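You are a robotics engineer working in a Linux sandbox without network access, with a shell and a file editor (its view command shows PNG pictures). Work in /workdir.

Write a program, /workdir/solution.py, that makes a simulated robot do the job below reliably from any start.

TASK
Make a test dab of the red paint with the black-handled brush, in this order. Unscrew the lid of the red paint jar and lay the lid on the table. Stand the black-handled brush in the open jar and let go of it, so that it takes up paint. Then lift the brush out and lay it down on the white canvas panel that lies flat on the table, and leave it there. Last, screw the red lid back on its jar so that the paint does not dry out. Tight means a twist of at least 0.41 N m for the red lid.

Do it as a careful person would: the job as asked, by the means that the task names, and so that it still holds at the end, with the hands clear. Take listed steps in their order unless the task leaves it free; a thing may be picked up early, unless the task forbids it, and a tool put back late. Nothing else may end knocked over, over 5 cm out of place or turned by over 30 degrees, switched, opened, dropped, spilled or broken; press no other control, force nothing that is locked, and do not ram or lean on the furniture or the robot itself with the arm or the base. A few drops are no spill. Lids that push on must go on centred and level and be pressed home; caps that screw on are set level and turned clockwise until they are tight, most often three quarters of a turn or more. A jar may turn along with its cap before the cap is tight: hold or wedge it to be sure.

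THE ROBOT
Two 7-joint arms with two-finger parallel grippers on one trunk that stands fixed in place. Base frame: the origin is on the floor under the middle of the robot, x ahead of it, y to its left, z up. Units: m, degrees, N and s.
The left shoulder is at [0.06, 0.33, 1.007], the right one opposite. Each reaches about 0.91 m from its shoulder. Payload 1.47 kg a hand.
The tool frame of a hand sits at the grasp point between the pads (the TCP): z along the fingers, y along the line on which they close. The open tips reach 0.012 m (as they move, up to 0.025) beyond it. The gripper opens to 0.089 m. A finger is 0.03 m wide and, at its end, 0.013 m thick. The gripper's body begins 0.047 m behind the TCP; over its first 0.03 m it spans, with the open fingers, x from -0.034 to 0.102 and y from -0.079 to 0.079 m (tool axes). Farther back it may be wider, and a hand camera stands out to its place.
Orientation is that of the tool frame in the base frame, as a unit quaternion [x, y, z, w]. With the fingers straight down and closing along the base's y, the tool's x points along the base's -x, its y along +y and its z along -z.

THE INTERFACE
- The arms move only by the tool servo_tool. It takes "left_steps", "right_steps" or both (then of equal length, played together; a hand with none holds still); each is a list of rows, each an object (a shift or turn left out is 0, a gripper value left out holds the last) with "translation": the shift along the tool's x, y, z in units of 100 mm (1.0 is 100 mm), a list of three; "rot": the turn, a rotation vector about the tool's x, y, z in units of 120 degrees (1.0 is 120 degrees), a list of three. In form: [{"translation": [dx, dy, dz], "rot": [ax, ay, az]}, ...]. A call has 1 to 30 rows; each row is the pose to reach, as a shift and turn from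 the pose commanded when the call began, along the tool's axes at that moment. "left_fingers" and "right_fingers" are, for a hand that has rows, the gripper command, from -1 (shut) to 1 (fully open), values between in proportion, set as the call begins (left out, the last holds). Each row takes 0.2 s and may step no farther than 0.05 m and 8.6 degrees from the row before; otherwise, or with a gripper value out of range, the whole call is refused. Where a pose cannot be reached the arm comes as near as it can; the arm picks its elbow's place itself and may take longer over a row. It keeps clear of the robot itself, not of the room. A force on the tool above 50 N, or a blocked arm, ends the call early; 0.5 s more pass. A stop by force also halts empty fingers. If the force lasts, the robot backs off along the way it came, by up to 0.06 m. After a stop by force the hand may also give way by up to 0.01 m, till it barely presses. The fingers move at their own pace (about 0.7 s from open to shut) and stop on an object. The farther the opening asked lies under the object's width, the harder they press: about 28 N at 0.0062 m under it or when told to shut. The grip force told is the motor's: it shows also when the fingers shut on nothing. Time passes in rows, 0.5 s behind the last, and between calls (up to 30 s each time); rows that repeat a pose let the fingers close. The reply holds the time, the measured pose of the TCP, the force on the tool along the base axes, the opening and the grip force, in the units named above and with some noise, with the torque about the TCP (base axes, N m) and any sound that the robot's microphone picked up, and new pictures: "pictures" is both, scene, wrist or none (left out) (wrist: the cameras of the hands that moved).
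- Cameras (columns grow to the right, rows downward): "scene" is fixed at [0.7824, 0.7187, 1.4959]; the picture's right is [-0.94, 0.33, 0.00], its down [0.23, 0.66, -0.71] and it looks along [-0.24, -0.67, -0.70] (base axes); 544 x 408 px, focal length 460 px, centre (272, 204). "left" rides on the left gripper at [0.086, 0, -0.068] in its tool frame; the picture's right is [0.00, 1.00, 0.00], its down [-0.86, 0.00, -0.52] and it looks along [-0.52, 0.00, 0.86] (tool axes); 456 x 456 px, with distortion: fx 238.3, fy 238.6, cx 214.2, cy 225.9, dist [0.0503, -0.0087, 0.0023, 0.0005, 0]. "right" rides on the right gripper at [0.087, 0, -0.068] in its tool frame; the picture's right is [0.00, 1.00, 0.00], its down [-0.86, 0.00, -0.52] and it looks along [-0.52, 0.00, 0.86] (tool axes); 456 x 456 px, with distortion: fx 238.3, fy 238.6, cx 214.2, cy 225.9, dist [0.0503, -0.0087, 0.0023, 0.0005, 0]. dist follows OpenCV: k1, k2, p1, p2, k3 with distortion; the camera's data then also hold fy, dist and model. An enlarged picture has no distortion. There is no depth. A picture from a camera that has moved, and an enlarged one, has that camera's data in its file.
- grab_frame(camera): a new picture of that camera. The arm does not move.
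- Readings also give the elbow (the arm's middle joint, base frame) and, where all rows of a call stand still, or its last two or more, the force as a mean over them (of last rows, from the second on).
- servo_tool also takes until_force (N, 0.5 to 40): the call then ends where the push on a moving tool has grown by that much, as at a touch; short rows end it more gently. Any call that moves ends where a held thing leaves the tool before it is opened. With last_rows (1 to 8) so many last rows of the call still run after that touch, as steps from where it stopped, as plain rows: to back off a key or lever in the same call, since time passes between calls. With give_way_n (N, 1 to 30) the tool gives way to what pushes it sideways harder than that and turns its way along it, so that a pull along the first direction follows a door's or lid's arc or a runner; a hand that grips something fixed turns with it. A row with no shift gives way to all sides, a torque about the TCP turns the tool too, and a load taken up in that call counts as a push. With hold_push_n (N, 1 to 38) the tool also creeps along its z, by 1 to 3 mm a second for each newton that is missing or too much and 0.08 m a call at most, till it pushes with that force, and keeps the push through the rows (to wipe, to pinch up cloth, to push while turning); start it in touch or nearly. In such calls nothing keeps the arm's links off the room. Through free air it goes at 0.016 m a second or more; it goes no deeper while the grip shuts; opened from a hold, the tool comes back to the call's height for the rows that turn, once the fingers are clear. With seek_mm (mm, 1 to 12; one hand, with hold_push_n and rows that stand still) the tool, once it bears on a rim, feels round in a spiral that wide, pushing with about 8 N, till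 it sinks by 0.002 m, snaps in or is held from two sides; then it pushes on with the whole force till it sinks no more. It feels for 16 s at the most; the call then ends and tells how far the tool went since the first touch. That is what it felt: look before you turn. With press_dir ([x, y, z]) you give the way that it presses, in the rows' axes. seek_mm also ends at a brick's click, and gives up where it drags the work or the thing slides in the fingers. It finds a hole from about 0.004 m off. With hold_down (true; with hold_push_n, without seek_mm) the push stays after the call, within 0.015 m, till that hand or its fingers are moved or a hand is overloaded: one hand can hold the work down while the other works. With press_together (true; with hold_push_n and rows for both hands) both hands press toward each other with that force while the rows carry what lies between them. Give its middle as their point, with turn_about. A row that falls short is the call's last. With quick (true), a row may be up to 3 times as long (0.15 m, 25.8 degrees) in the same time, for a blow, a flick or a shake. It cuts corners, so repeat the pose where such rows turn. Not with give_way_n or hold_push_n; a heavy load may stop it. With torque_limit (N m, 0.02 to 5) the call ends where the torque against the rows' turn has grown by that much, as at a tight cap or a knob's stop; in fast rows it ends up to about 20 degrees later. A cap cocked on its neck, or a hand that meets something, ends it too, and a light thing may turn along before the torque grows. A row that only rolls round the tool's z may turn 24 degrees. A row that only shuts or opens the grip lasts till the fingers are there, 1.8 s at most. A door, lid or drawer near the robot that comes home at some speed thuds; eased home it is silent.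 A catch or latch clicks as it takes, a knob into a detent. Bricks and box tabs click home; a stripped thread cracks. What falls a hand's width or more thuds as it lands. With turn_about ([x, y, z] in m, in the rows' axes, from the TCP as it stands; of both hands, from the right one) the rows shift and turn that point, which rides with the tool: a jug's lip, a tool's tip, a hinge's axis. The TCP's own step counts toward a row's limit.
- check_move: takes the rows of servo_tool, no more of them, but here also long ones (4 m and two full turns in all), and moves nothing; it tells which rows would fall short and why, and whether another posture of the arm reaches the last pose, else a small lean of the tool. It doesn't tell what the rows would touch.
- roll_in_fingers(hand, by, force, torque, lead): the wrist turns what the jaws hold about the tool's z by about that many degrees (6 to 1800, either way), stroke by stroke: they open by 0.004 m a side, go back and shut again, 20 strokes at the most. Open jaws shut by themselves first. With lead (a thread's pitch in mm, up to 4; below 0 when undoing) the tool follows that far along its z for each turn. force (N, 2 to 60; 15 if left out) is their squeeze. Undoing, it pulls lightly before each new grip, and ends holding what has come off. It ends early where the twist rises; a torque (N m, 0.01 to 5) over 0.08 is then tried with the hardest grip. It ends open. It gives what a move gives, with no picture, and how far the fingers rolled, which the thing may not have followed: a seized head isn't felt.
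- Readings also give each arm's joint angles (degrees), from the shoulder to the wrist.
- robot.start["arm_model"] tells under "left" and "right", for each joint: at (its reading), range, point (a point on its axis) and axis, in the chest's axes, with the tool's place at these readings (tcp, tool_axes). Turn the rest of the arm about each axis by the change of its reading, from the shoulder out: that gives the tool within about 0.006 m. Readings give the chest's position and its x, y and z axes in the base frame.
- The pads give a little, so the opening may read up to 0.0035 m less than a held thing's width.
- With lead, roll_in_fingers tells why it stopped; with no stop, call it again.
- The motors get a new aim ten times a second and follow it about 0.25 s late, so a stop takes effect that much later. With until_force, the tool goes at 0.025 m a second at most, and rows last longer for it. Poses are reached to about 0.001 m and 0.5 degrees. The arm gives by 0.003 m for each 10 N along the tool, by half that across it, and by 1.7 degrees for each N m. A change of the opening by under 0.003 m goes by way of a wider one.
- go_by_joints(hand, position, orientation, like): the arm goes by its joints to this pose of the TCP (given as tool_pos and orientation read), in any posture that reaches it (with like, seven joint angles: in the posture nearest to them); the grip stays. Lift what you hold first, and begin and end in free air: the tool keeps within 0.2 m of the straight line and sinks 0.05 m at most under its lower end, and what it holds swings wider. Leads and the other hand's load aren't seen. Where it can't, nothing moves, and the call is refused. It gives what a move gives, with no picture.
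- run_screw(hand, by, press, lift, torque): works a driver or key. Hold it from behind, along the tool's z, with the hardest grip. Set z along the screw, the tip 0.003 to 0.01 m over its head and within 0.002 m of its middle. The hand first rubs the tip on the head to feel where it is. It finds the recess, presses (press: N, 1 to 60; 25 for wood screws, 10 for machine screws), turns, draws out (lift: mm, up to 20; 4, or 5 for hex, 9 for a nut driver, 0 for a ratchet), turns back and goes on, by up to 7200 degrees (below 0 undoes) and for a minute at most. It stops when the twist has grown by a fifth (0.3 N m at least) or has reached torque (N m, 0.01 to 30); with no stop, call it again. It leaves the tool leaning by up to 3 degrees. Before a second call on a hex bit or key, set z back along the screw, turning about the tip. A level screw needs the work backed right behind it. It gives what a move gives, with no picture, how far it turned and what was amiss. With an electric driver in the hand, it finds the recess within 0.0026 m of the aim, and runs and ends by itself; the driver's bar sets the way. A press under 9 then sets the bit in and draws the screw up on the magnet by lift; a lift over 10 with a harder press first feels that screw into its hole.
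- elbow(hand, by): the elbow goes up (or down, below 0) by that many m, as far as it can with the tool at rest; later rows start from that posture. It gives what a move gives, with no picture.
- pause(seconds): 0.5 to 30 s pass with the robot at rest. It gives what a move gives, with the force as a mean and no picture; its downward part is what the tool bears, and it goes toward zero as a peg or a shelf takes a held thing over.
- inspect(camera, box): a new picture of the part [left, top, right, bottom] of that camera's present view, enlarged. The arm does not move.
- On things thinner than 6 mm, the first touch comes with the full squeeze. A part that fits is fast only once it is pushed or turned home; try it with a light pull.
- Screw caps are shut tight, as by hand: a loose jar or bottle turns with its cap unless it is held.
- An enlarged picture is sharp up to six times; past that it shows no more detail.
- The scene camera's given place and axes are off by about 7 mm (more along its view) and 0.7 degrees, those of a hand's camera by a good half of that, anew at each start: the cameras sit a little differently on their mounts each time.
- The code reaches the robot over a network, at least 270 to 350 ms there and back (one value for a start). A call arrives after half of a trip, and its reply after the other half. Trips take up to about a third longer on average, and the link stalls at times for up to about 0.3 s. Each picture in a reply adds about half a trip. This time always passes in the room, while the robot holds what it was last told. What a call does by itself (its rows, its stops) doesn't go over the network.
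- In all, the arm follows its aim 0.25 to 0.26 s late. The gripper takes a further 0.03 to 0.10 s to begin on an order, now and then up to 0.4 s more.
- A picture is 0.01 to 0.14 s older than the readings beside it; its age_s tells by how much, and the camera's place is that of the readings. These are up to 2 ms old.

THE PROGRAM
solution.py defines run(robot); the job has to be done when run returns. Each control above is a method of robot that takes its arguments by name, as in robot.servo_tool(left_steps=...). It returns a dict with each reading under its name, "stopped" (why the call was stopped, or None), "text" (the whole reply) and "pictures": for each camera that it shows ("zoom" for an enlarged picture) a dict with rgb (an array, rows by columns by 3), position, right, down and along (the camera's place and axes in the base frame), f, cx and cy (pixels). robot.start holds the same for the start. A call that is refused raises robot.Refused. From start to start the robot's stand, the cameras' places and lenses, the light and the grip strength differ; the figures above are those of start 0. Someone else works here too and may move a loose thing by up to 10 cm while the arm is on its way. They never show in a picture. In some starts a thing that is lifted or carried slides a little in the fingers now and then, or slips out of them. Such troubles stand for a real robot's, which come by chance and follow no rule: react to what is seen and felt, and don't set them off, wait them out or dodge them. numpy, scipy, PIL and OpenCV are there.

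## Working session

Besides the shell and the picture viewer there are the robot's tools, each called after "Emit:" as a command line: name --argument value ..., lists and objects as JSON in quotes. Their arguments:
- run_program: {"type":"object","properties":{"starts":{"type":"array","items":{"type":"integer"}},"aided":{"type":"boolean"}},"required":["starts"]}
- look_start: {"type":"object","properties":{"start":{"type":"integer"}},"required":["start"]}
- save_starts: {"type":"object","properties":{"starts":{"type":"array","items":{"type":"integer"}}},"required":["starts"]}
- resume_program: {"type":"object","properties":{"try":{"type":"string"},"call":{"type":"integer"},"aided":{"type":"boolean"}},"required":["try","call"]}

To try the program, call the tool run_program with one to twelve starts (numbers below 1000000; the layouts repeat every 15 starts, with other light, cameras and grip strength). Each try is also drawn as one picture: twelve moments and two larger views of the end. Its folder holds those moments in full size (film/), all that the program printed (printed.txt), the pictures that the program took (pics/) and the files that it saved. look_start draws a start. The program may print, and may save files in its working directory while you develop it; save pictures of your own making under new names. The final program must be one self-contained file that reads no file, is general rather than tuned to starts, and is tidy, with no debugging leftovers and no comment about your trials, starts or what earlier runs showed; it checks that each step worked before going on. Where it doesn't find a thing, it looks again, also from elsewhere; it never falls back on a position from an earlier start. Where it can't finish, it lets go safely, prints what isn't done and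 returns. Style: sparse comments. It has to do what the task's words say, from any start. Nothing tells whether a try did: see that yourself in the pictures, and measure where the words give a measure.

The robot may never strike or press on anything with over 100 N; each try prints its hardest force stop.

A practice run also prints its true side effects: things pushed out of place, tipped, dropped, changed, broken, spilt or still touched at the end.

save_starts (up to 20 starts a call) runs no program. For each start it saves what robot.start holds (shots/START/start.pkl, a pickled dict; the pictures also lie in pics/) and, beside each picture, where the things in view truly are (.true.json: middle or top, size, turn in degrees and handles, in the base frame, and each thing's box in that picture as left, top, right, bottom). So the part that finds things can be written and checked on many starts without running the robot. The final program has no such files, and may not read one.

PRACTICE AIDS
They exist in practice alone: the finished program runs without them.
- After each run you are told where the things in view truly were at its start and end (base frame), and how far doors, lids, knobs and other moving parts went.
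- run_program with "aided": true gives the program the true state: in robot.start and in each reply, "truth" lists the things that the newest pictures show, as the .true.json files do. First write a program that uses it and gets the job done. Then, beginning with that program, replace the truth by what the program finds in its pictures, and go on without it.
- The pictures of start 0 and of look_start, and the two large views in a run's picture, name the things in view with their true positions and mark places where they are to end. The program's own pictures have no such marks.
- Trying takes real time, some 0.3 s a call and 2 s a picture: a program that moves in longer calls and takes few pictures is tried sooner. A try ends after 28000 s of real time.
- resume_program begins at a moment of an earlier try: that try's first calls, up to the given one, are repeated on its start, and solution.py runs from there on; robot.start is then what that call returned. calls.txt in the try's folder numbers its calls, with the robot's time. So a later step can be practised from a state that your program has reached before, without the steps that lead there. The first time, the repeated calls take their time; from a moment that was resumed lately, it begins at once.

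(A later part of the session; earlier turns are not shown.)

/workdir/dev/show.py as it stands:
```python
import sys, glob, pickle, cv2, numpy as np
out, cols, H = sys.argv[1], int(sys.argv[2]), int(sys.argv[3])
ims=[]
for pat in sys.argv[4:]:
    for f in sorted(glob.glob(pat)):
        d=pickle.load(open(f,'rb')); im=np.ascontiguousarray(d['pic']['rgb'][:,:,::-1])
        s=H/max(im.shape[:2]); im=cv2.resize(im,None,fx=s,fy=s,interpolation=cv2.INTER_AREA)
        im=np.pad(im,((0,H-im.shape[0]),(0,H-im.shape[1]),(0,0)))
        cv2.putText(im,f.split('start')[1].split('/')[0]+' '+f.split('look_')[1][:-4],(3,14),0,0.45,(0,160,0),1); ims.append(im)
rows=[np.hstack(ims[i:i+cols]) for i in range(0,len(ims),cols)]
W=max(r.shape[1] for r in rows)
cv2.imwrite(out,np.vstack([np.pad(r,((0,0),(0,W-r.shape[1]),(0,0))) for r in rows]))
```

```bash
cd /workdir && n=$(grep -n "lid in hand" runs/018_start33/log.txt | head -1 | cut -d: -f1); sed -n "$((n-12)),$((n+9))p" runs/018_start33/log.txt | cut -c1-175 | sed 's/ q=\[[^]]*\]//'; grep -h "held tip" runs/018_start{36,41,42}/log.txt runs/017_start27/log.txt; python3 dev/show.py tmp/a.png 4 400 'runs/018_start3[23]/look_*seat_lid-z.pkl' 'runs/018_start3[6]/look_*look_at_tip.pkl' 'runs/018_start4[12]/look_*look_at_tip.pkl'
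```

```text
  <048 left look_at_lid>
  <049 left see_lid-z>
  lid? [0.544, 0.2269, 0.7563] [0.5442, 0.2268, 0.7563] 0.9778
  close_in lid ([0.544, 0.2269, 0.7563], 0) ([0.5442, 0.2268, 0.7563], 0)
[261.7] l [0.5438, 0.2313, 0.7883] az=75,14 gap=0.0694 g=0.1 F=[-0.3, 0.6, -0.2] Tz=0.01  
[264.2] l [0.544, 0.2307, 0.7719] az=75,14 gap=0.0694 g=0.1 F=[-0.2, 0.7, -0.5] Tz=-0.02 row 8 (left hand): the force on the tool changed by a
  touch [-0.0013, -0.0002, 0.0001]
[265.3] l [0.544, 0.2314, 0.7749] az=75,14 gap=0.0694 g=0.1 F=[-0.5, 0.5, 0.3] Tz=-0.01  
[267.0] l [0.5442, 0.2316, 0.7751] az=75,14 gap=0.0572 g=27.7 F=[0.1, 0.1, 0.3] Tz=-0.01  
[269.1] l [0.544, 0.2324, 0.8578] az=75,14 gap=0.0572 g=27.5 F=[-0.5, -0.6, 0.1] Tz=0.02  
  <050 left seat_lid>
  <051 left seat_lid-z>
  lid in hand [-0.0, 0.0013, 0.0194] [-0.0003, 0.0006, 0.0148] 0.8333 -0.367
[272.2] l [0.6498, 0.1504, 0.8573] az=75,14 gap=0.0572 g=27.8 F=[0.1, -0.7, 0.0] Tz=-0.01  
[273.3] l [0.6496, 0.148, 0.8572] az=75,14 gap=0.0572 g=27.1 F=[-0.4, 0.6, -0.4] Tz=-0.01  
[274.5] l [0.6495, 0.1486, 0.8405] az=75,14 gap=0.0572 g=27.4 F=[0.5, -0.2, -0.3] Tz=-0.01  
[277.0] l [0.6497, 0.1483, 0.8257] az=75,14 gap=0.0572 g=27.5 F=[0.5, -0.6, -0.2] Tz=0.04 row 8 (left hand): the force on the tool changed by a
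  touch [0.0, -0.0005, -0.0019]
  sunk [0.0, -0.0005, 0.0021] [0.5, -0.6, -0.2]
[278.3] l [0.6497, 0.1483, 0.8256] az=75,14 gap=0.0698 g=0.1 F=[0.2, -0.0, -0.1] Tz=0.0  
[279.3] l [0.6497, 0.1483, 0.8257] az=75,14 gap=0.0698 g=0.1 F=[-0.7, 0.1, -0.5] Tz=-0.02  
[280.4] l [0.6499, 0.1476, 0.8581] az=75,14 gap=0.0698 g=0.1 F=[-0.1, 0.7, -0.9] Tz=0.01  
  held tip 105 0.6 0.6788
  held tip 84 1.0 0.9248
  held tip 111 0.5315 0.7933
  held tip 82 0.7317 0.9433
  held tip 107 0.5981 0.6617
  held tip 83 1.0 0.9395
  held tip 114 0.5088 0.7776
  held tip 85 0.9647 0.9523
```

View /workdir/tmp/a.png

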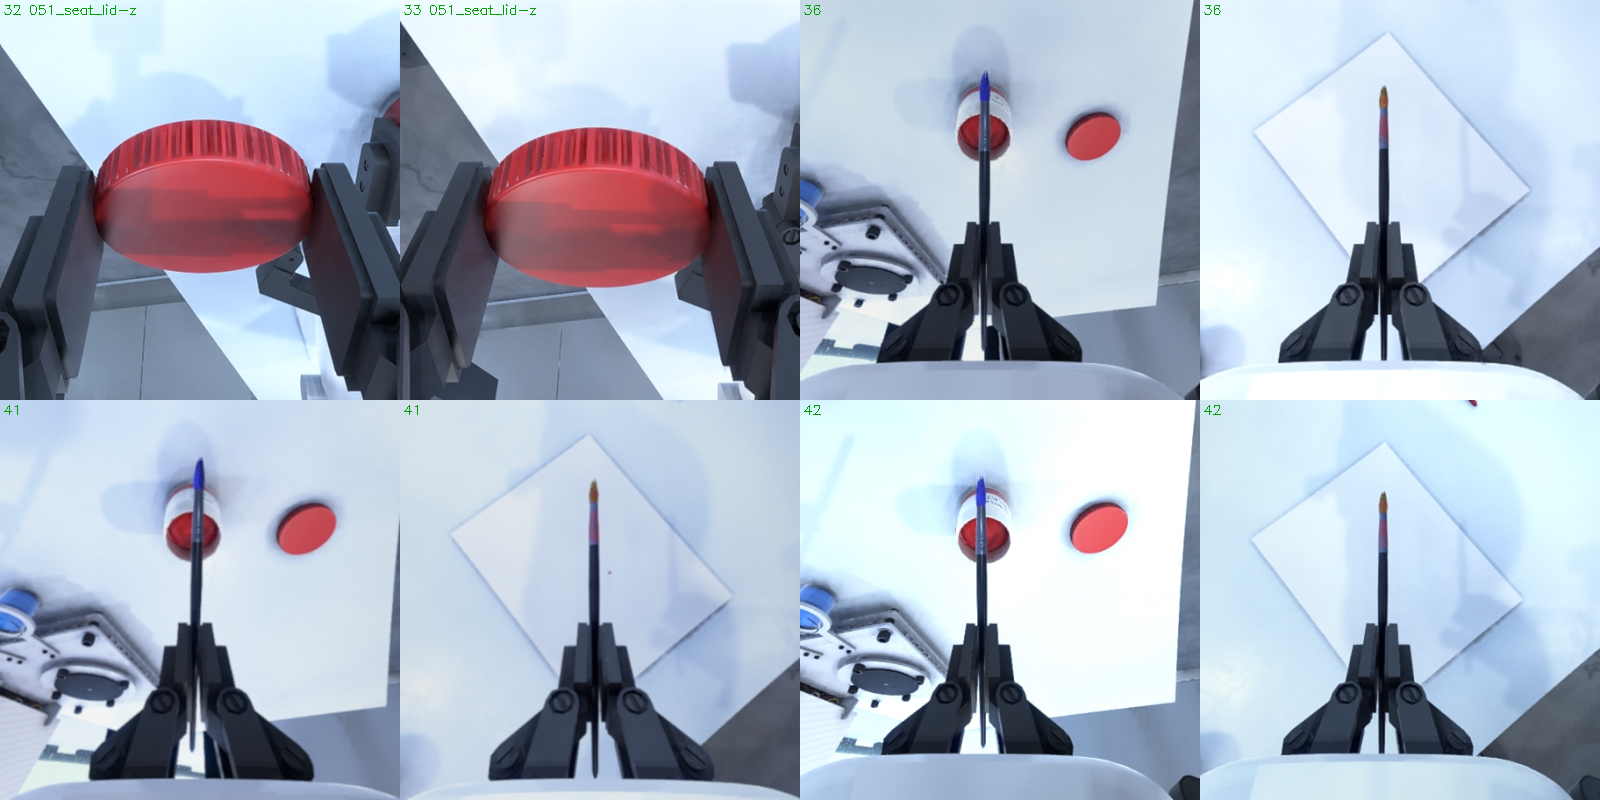

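```bash
cd /workdir && cat dev/build.sh && wc -l dev/*.py && cat dev/motion.py
```

```text
#!/bin/bash
cd /workdir
if [ "$1" = final ]; then cat dev/motion.py dev/vision.py dev/job.py | grep -v '#DEV$' > solution.py
else cat dev/motion.py dev/vision.py dev/job.py dev/aid.py > solution.py; fi
python3 -m py_compile solution.py && python3 -m pyflakes solution.py 2>/dev/null; wc -l solution.py
   46 dev/aid.py
  142 dev/base.py
   44 dev/e1.py
   34 dev/e10.py
   20 dev/e11.py
   23 dev/e12.py
   43 dev/e2.py
   38 dev/e3.py
   56 dev/e4.py
   15 dev/e5.py
   37 dev/e6.py
   50 dev/e7.py
   64 dev/e8.py
   41 dev/e9.py
  655 dev/job.py
  297 dev/job0.py
   68 dev/kin.py
    9 dev/mont.py
  202 dev/motion.py
   12 dev/show.py
   25 dev/sum.py
   27 dev/t1.py
  256 dev/vision.py
   39 dev/vision0.py
   24 dev/vt.py
 2267 total
"""Test dab of red paint: open the jar, dip the brush, lay it on the panel, close the jar."""
from collections import namedtuple
from functools import cached_property

import cv2
import numpy as np
from scipy import ndimage
from scipy.optimize import least_squares
from scipy.spatial.transform import Rotation as Rot

UP = np.array([0.0, 0.0, 1.0])
FLAT = np.array([1.0, 1.0, 0.0])

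# Sizes of the things, in m.
JAR_HEIGHT, JAR_RADIUS, MOUTH_RADIUS = 0.062, 0.0275, 0.0243
LID_RADIUS, LID_HEIGHT, SHUT_HEIGHT = 0.0288, 0.012, 0.065
BRUSH_LENGTH, FERRULE_END, BRUSH_RADIUS = 0.175, 0.045, 0.0032
REST_LEAN = 35.5
PANEL_SIZE, PANEL_HEIGHT = (0.254, 0.203), 0.004

FULL_GAP, FINGER_WIDTH = 0.0888, 0.03


class Trouble(Exception):
    """A step did not work; the message says what was seen or felt."""


def norm(v):
    return float(np.linalg.norm(v))


def unit(v):
    return np.asarray(v, float) / norm(v)


def sin(deg):
    return np.sin(np.radians(deg))


def cos(deg):
    return np.cos(np.radians(deg))


def heading(deg):
    return np.array([cos(deg), sin(deg), 0.0])


def azimuth(v):
    return float(np.degrees(np.arctan2(v[1], v[0])))


def wrap(deg, middle=0.0):
    return middle + (deg - middle + 180) % 360 - 180


def lean(az, tilt):
    """Tool axes: the camera's side faces az, and the hand leans to that side by tilt."""
    x = heading(az) * cos(tilt) - UP * sin(tilt)
    z = -heading(az) * sin(tilt) - UP * cos(tilt)
    return np.column_stack([x, np.cross(z, x), z])


def tip_reach(gap):
    """How far the fingertips reach beyond the TCP at this opening."""
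    return np.sqrt(0.055 ** 2 - (0.0355 - (FULL_GAP - gap) / 2) ** 2) - 0.030


def segment_distance(p, a, b):
    p, a, b = p * FLAT, a * FLAT, b * FLAT
    return norm(a + (b - a) * np.clip((p - a) @ (b - a) / ((b - a) @ (b - a)), 0, 1) - p)


class Hand:
    """One arm. A pose is (position, az, tilt), as in lean()."""

    def __init__(self, robot, name):
        self.robot, self.name = robot, name
        self.shoulder = np.array(robot.start["chest position"]) + [0.06, 0.33 if name == "left" else -0.33, 0]
        self.other = None
        self.read(robot.start)
        self.resync()

    def read(self, reply):
        n = self.name
        self.p = np.array(reply[n + "_tool_pos"])
        self.R = Rot.from_quat(reply[n + "_orientation"]).as_matrix()
        self.gap = reply[n + "_finger_gap"]
        self.force = np.array(reply.get(n + "_mean force", reply[n + "_force"]))
        self.torque = np.array(reply[n + "_torque"])

    def resync(self):
        self.aim, self.aim_R = self.p, self.R

    def update(self, reply):
        for hand in (self, self.other):
            hand.read(reply)
            if norm(hand.aim - hand.p) > 0.004 + 0.0012 * norm(hand.force):
                hand.resync()

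    def bearing(self, p):
        return azimuth(p - self.shoulder)

    def pose(self):
        az = wrap(azimuth(np.cross(UP, self.aim_R[:, 1])), self.bearing(self.aim))
        tilt = np.degrees(np.arctan2(-self.aim_R[:, 2] @ heading(az), -self.aim_R[2, 2]))
        return self.aim, az, float(tilt)

    def rows(self, poses):
        return [{"translation": (self.aim_R.T @ (p - self.aim) / 0.1).tolist(),
                 "rot": (Rot.from_matrix(self.aim_R.T @ lean(az, tilt)).as_rotvec(degrees=True) / 120).tolist()}
                for p, az, tilt in poses]

    def path(self, start, end, step, angle):
        (p0, az0, tilt0), (p1, az1, tilt1) = start, end
        az1 = wrap(az1, self.bearing(p1))
        n = int(np.ceil(max(norm(p1 - p0) / step, np.hypot(az1 - az0, tilt1 - tilt0) / angle, 1e-6)))
        parts = np.arange(1, n + 1) / n
        if n > 2 and step > 0.01:
            parts = np.r_[0.3 / n, parts[:-1], 1 - 0.3 / n, 1]
        return [(p0 + (p1 - p0) * f, az0 + (az1 - az0) * f, tilt0 + (tilt1 - tilt0) * f) for f in parts]

    def can_reach(self, *poses, spare=0.012):
        """Whether the arm can go through these poses, with some reach to spare."""
        way = [self.pose()]
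        for p, az, tilt in poses:
            way += self.path(way[-1], (p + spare * heading(self.bearing(p)), az, tilt), 1.0, 60)
        text = self.robot.check_move(**{self.name + "_steps": self.rows(way[1:31])})["text"]
        debug("check", self.name, text[:150])  #DEV
        return "every row is in reach" in text

    def play(self, poses, gap=None, **options):
        """Runs the poses; returns False if the arm stopped on the way."""
        while poses:
            count = next((i for i, (_, az, _) in enumerate(poses[:30]) if abs(wrap(az - self.pose()[1])) > 140), 30)
            part, poses = poses[:count], poses[count:]
            options[self.name + "_steps"] = self.rows(part)
            if gap is not None:
                options[self.name + "_fingers"] = float(2 * gap / FULL_GAP - 1)
            reply = self.robot.servo_tool(pictures="none", **options)
            self.aim, self.aim_R = part[-1][0], lean(*part[-1][1:])
            self.update(reply)
            self.stopped = reply["stopped"]
            log(self, reply)  #DEV
            if self.stopped or "hold_push_n" in options:
                self.resync()
            if self.stopped:
                return False
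        return True

    def go(self, p, az=None, tilt=None, step=0.04, **options):
        now = self.pose()
        end = (np.asarray(p), now[1] if az is None else az, now[2] if tilt is None else tilt)
        return self.play(self.path(now, end, step, 7.5), **options)

    def move(self, p, az=None, tilt=None, **options):
        """A move through free air that has to arrive."""
        _, az_now, tilt_now = self.pose()
        az, tilt = az_now if az is None else az, tilt_now if tilt is None else tilt
        for _ in range(2):
            if not self.go(p, az, tilt, **options):
                break
            if norm(self.p - p) < 0.004:
                return
            self.resync()
        raise Trouble(f"the {self.name} hand did not arrive ({self.stopped or 'out of reach'})")

    def rise(self, z, **options):
        if self.aim[2] < z - 0.002:
            self.move(self.aim * FLAT + z * UP, **options)

    def settle(self, p, within=0.0009):
        for _ in range(3):
            if norm(p - self.p) < within:
                break
            self.aim = self.p + 0.3 * (self.aim - self.p) * (norm(p - self.p) < 0.0015)
            self.go(p)

    def wait(self, rows=4):
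        return self.play([self.pose()] * rows)

    def grip(self, gap):
        self.play([self.pose()], gap=gap)

    def turn(self, axis, by, step=7.5, rise=0.0, **options):
        """Turns the hand about the upright line through the point axis."""
        p, az, tilt = self.pose()
        n = int(np.ceil(abs(by) / step))
        poses = [(axis + Rot.from_euler("z", by * f, degrees=True).apply(p - axis) + UP * rise * f, az + by * f, tilt)
                 for f in np.arange(1, n + 1) / n]
        return self.play(poses, **options)

    def swing(self, p, az, tilt, wrist):
        """Goes by the joints, into the elbow-up posture with these wrist angles."""
        sign = 1 if self.name == "right" else -1
        like = [sign * self.bearing(p), 15, 0, 100, *wrist]
        reply = self.robot.go_by_joints(hand=self.name, position=p.tolist(), like=like,
                                        orientation=Rot.from_matrix(lean(az, tilt)).as_quat().tolist())
        self.aim, self.aim_R = p, lean(az, tilt)
        self.update(reply)
        log(self, reply)  #DEV
        if norm(self.p - p) > 0.012:
            raise Trouble(f"the {self.name} hand did not arrive ({reply['stopped']})")
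```

```bash
cd /workdir && cat dev/vision.py
```

```text
Fit = namedtuple("Fit", "middle share tilt")
Place = namedtuple("Place", "middle yaw")


class View:
    """A picture without distortion, and where it was taken from."""

    def __init__(self, camera, picture, shift=0.0):
        self.camera = camera
        self.f, self.centre = picture["f"], np.array([picture["cx"], picture["cy"]]) - 0.5
        self.position = np.array(picture["position"]) + shift
        self.axes = Rot.from_matrix(np.column_stack([picture[k] for k in ("right", "down", "along")])).as_matrix()
        self.rgb = picture["rgb"].astype(np.float32)
        self.size = np.array(self.rgb.shape[1::-1])
        if "dist" in picture:
            lens = [np.array([[self.f, 0, self.centre[0]], [0, fy, self.centre[1]], [0, 0, 1]])
                    for fy in (picture["fy"], self.f)]
            maps = cv2.initUndistortRectifyMap(lens[0], np.array(picture["dist"]), None, lens[1],
                                               tuple(map(int, self.size)), cv2.CV_32FC1)
            self.rgb = cv2.remap(self.rgb, *maps, cv2.INTER_LINEAR, borderMode=cv2.BORDER_REPLICATE)

    def project(self, points):
        local = (points - self.position) @ self.axes
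        return self.centre + self.f * local[..., :2] / np.maximum(local[..., 2:], 1e-3)

    def ray(self, pixel):
        return unit(self.axes @ np.r_[(pixel - self.centre) / self.f, 1])

    def on_level(self, pixel, z):
        ray = self.ray(pixel)
        return self.position + ray * (z - self.position[2]) / min(ray[2], -0.01)

    def scale(self, point):
        """Pixels to a metre at this point."""
        return self.f / max((point - self.position) @ self.axes[:, 2], 1e-3)

    def shows(self, pixels, margin=1):
        return np.all((pixels >= margin) & (pixels <= self.size - 1 - margin), axis=-1)

    def sample(self, image, pixels):
        u, v = (pixels[..., i].astype(np.float32).reshape(-1, pixels.shape[-2]) for i in (0, 1))
        values = cv2.remap(image, u, v, cv2.INTER_LINEAR, borderMode=cv2.BORDER_REPLICATE)
        return values.reshape(pixels.shape[:-1] + image.shape[2:])

    @cached_property
    def balanced(self):
        """The colours, scaled so that the white table reads 1."""
        pixels = self.rgb[::4, ::4].reshape(-1, 3)
        least = pixels.min(axis=1)
        return self.rgb / np.median(pixels[least >= np.percentile(least, 75)], axis=0)

    @cached_property
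    def brightness(self):
        return self.balanced.mean(axis=2)

    @cached_property
    def redness(self):
        return self.balanced[..., 0] - self.balanced[..., 1:].mean(axis=2)

    def from_above(self, middle, half, step):
        """The level through middle as a map (rows along x, columns along y): points, colours, where it is in view."""
        line = np.arange(-half, half, step)
        points = middle + np.stack([*np.meshgrid(line, line, indexing="ij"), np.zeros((len(line),) * 2)], axis=-1)
        pixels = self.project(points)
        return points, self.sample(self.balanced, pixels), self.shows(pixels, 2)


def fit_outline(view, image, outline, guess, search, contrast):
    """Fits outline(params) -> (points, tangents, inner points) to where image falls off outward.

    Returns the params and the share of the outline that lies on such an edge."""
    params = np.array(guess, float)
    for span in (search, search / 2, 0.0025, 0.002):
        points, tangents, inner = outline(params)
        scale = view.scale(points.mean(axis=0))
        pixels = view.project(points)
        normals = (view.project(points + 1e-4 * tangents) - pixels) @ [[0, 1], [-1, 0]]
        normals /= np.linalg.norm(normals, axis=1, keepdims=True) + 1e-9
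        normals *= np.sign(np.sum(normals * (pixels - view.project(inner)), axis=1, keepdims=True))
        steps = np.arange(-span * scale - 3, span * scale + 3, 0.25)
        profiles = view.sample(image, pixels[:, None] + steps[:, None] * normals[:, None])
        fall = -ndimage.gaussian_filter1d(profiles, 5, axis=1, order=1, mode="nearest") * 16
        seen = (fall.max(axis=1) > contrast) & view.shows(pixels, 3)
        if seen.sum() < 12:
            return params, 0.0
        edges = pixels + steps[fall.argmax(axis=1), None] * normals

        def misses(trial):
            return np.sum((view.project(outline(trial)[0]) - edges) * normals, axis=1)[seen] / scale * 1000

        params = least_squares(misses, params, loss="cauchy", f_scale=max(0.8, span * 150), x_scale=0.001, max_nfev=25).x
    return params, np.sum(np.abs(misses(params)) < max(1.0, 1000 / scale)) / len(points)


def ring(count=90):
    return np.array([heading(a) for a in np.arange(count) * 360 / count])


def fit_lid(view, middle, free=FLAT, hinge=None, search=0.008):
    """The lid's middle and its tilt about hinge; free marks the coordinates that may differ from the guess."""
    out, free = ring(), np.eye(3)[np.array(free, bool)]
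    near = out @ (view.position - middle) > LID_RADIUS
    edge = out * LID_RADIUS + np.where(near, -0.46, 0.46)[:, None] * LID_HEIGHT * UP

    def outline(params):
        centre = middle + params[:len(free)] @ free
        tipped = 0 if hinge is None else np.cross(hinge, edge) * params[-1] / LID_RADIUS
        return centre + edge + tipped, np.cross(UP, out), centre

    params, share = fit_outline(view, view.redness, outline, np.zeros(len(free) + (hinge is not None)), search, 0.12)
    tilt = 0.0 if hinge is None else np.degrees(params[-1] / LID_RADIUS)
    return Fit(outline(params)[2], share, tilt)


def fit_mouth(view, middle, search=0.01):
    """The middle of the open jar's mouth."""
    out = ring()

    def outline(params):
        centre = middle + np.r_[params, 0]
        return centre + out * MOUTH_RADIUS, np.cross(UP, out), centre

    params, share = fit_outline(view, np.minimum(view.redness - view.brightness, -0.45), outline, [0, 0], search, 0.07)
    return Fit(outline(params)[2], share, 0.0)


def red_patches(view, z=None):
    """Places of red patches about as wide as the lid, on the level z or else as far off as their size tells."""
    mask = cv2.morphologyEx((view.redness > 0.05 + 0.3 * view.brightness).astype(np.uint8), cv2.MORPH_OPEN, np.ones((3, 3)))
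    places = []
    for contour in cv2.findContours(mask, cv2.RETR_EXTERNAL, cv2.CHAIN_APPROX_NONE)[0]:
        pixel, sides, _ = cv2.minAreaRect(contour)
        pixel, (narrow, wide) = np.array(pixel), np.sort(sides) + 1
        if narrow < max(6, 0.3 * wide):
            continue
        if z is None:
            ray = view.ray(pixel)
            places.append(view.position + ray * 2 * LID_RADIUS * view.f / wide / (ray @ view.axes[:, 2]))
        elif 0.03 < wide / view.scale(view.on_level(pixel, z)) < 0.09:
            places.append(view.on_level(pixel, z))
    return places


def fit_fingers(view, tcp, axes, gap):
    """How far the fingers seem to lie from where they are, along the tool's axes."""
    tip, side = tip_reach(gap) - 0.002, gap / 2
    edges = [((-0.009, side, tip), (0.009, side, tip)),
             ((-0.0145, side, tip - 0.005), (-0.0145, side, tip - 0.022)),
             ((0.015, side + 0.0035, tip), (0.015, side + 0.006, tip)),
             ((0.015, side + 0.0073, tip - 0.003), (0.015, side + 0.0073, tip - 0.012))]
    points = np.vstack([np.linspace(a, b, 10) for a, b in edges])
    tangents = np.repeat([np.subtract(b, a) * 50 for a, b in edges], 10, axis=0)
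    inner = np.tile([0, side + 0.003, tip - 0.012], (len(points), 1))
    points, tangents, inner = (np.vstack([a, a * [1, -1, 1]]) @ axes.T for a in (points, tangents, inner))
    return fit_outline(view, -view.brightness, lambda s: (tcp + axes @ s + points, tangents, tcp + axes @ s + inner),
                       np.zeros(3), 0.012, 0.15)


def thin_dark(light, width):
    """How much darker than their bright surroundings lines up to width pixels wide are (0 to 1)."""
    around = cv2.morphologyEx(light, cv2.MORPH_CLOSE, cv2.getStructuringElement(cv2.MORPH_ELLIPSE, (int(width) | 1,) * 2))
    return np.where(around > 0.4, 1 - light / np.maximum(around, 0.4), 0).astype(np.float32)


def find_lying_brush(view, near, half):
    """Middle of the black-handled brush on the level of near and the heading of its tip, or None."""
    step = max(0.001, 0.7 / view.scale(near))
    points, colours, seen = view.from_above(near, half, step)
    shades = np.dstack([thin_dark(channel, 0.02 / step) * seen for channel in cv2.split(colours)])
    dark = shades.max(axis=2)
    labels, _ = ndimage.label(dark > 0.33, np.ones((3, 3)))
    least_tint, found = 0.14, None
    for label, box in enumerate(ndimage.find_objects(labels), 1):
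        part = labels[box] == label
        if part.sum() * step ** 2 < 3e-4:
            continue
        spots, weights = points[box][part], dark[box][part] ** 3
        centre = np.average(spots, axis=0, weights=weights)
        spreads, axes = np.linalg.eigh(np.cov(spots[:, :2].T, aweights=weights))
        way = np.r_[axes[:, 1], 0]
        along = (spots - centre) @ way
        length, midway = np.ptp(along), (along.max() + along.min()) / 2
        if not 0.86 * BRUSH_LENGTH < length < 1.12 * BRUSH_LENGTH or spreads[0] > 0.004 ** 2:
            continue
        along -= midway
        zones = (np.abs(along) < 0.035, along > length / 2 - 0.016, along < 0.016 - length / 2)
        (red, green, blue), front, back = (c / c.mean() for c in (shades[box][part][zone].mean(axis=0) for zone in zones))
        tint = abs(red - green) + max(blue - green, 0)
        debug("brush?", centre, length, tint, np.ptp(front), np.ptp(back))  #DEV
        if tint < least_tint:
            # The bristles are the more colourful end.
            least_tint = tint
            found = Place(centre + midway * way, azimuth(way if np.ptp(front) > np.ptp(back) else -way))
    return found


def standing_brush(jar, toward):
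    """Tip and direction of a brush that rests in the jar, leaning toward that heading."""
    way = heading(toward) * sin(REST_LEAN) + UP * cos(REST_LEAN)
    on_rim = jar + JAR_HEIGHT * UP + (MOUTH_RADIUS - 0.0057) * heading(toward)
    return on_rim - way * (JAR_HEIGHT - 0.004) / way[2], way


def find_standing_brush(view, jar):
    """The heading toward which the brush leans out of the jar, or None."""
    dark = cv2.GaussianBlur(thin_dark(view.brightness, 0.02 * view.scale(jar + 0.1 * UP)), (0, 0), 1.5)
    headings = np.arange(-180, 180, 1.0)
    along = np.linspace(0.085, 0.155, 30)[:, None]
    pixels = view.project(np.array([tip + along * way for tip, way in (standing_brush(jar, h) for h in headings)]))
    scores = ndimage.uniform_filter1d((view.sample(dark, pixels) * view.shows(pixels)).mean(axis=1), 5, mode="wrap")
    debug("standing", scores.max(), headings[scores.argmax()])  #DEV
    return headings[scores.argmax()] if scores.max() > 0.3 else None


def find_held_tip(view, tips, across):
    """Which of these places, listed from the fingers outward, is the held brush's tip; None unless the ground is bright."""
    pixels = view.project(tips[:, None] + np.linspace(-0.009, 0.009, 19)[:, None] * across)
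    light = view.sample(view.balanced.min(axis=2), pixels)
    ground = np.minimum(light[:, 0], light[:, -1])
    covered = ndimage.median_filter(light[:, 5:-5].min(axis=1) < 0.65 * ground, 5)
    end = len(tips) - np.argmax(covered[::-1])
    debug("held tip", end, covered[:end].mean(), ground[max(end - 6, 0):end + 6].min())  #DEV
    clear = covered[:end].mean() > 0.6 and end < len(tips) and ground[max(end - 6, 0):end + 6].min() > 0.4
    return end if clear and view.shows(pixels[end]).all() else None


def find_panel(view, near, half):
    """Middle of the panel and the heading of its long side, or None."""
    step = 0.002
    points, colours, seen = view.from_above(near, half, step)
    colours = np.log(cv2.GaussianBlur(colours, (0, 0), 0.7) + 0.05)
    light, warmth = colours.mean(axis=2), colours[..., 0] - colours[..., 2]
    clear = ndimage.binary_erosion(seen & (colours.min(axis=2) > -0.9), iterations=3)
    maps = np.dstack([light, warmth, clear]).astype(np.float32)
    n = len(light)
    long, short = (int(round(side / step / 2)) for side in PANEL_SIZE)
    best = (0.0, None, None)
    for yaw in np.arange(-90, 90, 2.0):
        spin = cv2.getRotationMatrix2D((n / 2, n / 2), -yaw, 1)
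        light, warmth, clear = np.moveaxis(cv2.warpAffine(maps, spin, (n, n)), 2, 0)
        sides = []
        for axis, away, length in ((0, long, short), (1, short, long)):
            before, after = (np.roll(light, k, axis) for k in (2, -2))
            seam = np.clip((np.minimum(before, after) - light) / 0.03, -1, 1)
            change = np.clip((np.roll(warmth, 2, axis) - np.roll(warmth, -2, axis)) / 0.03, -1, 1)
            for sign in (1, -1):
                edge = ndimage.uniform_filter1d((seam + sign * change + 0.3) * (clear > 0.9), 2 * length, 1 - axis, mode="constant")
                sides.append(ndimage.shift(np.maximum(edge, 0), np.eye(2)[axis] * -sign * away, order=0))
        score = np.sqrt(sides).mean(axis=0) ** 2
        if score.max() > best[0]:
            best = (score.max(), cv2.invertAffineTransform(spin) @ [*np.unravel_index(score.argmax(), score.shape)[::-1], 1], yaw)
    score, place, yaw = best
    debug("panel", score)  #DEV
    return Place(points[0, 0] + step * np.r_[place[::-1], 0], yaw) if score > 0.87 else None
```

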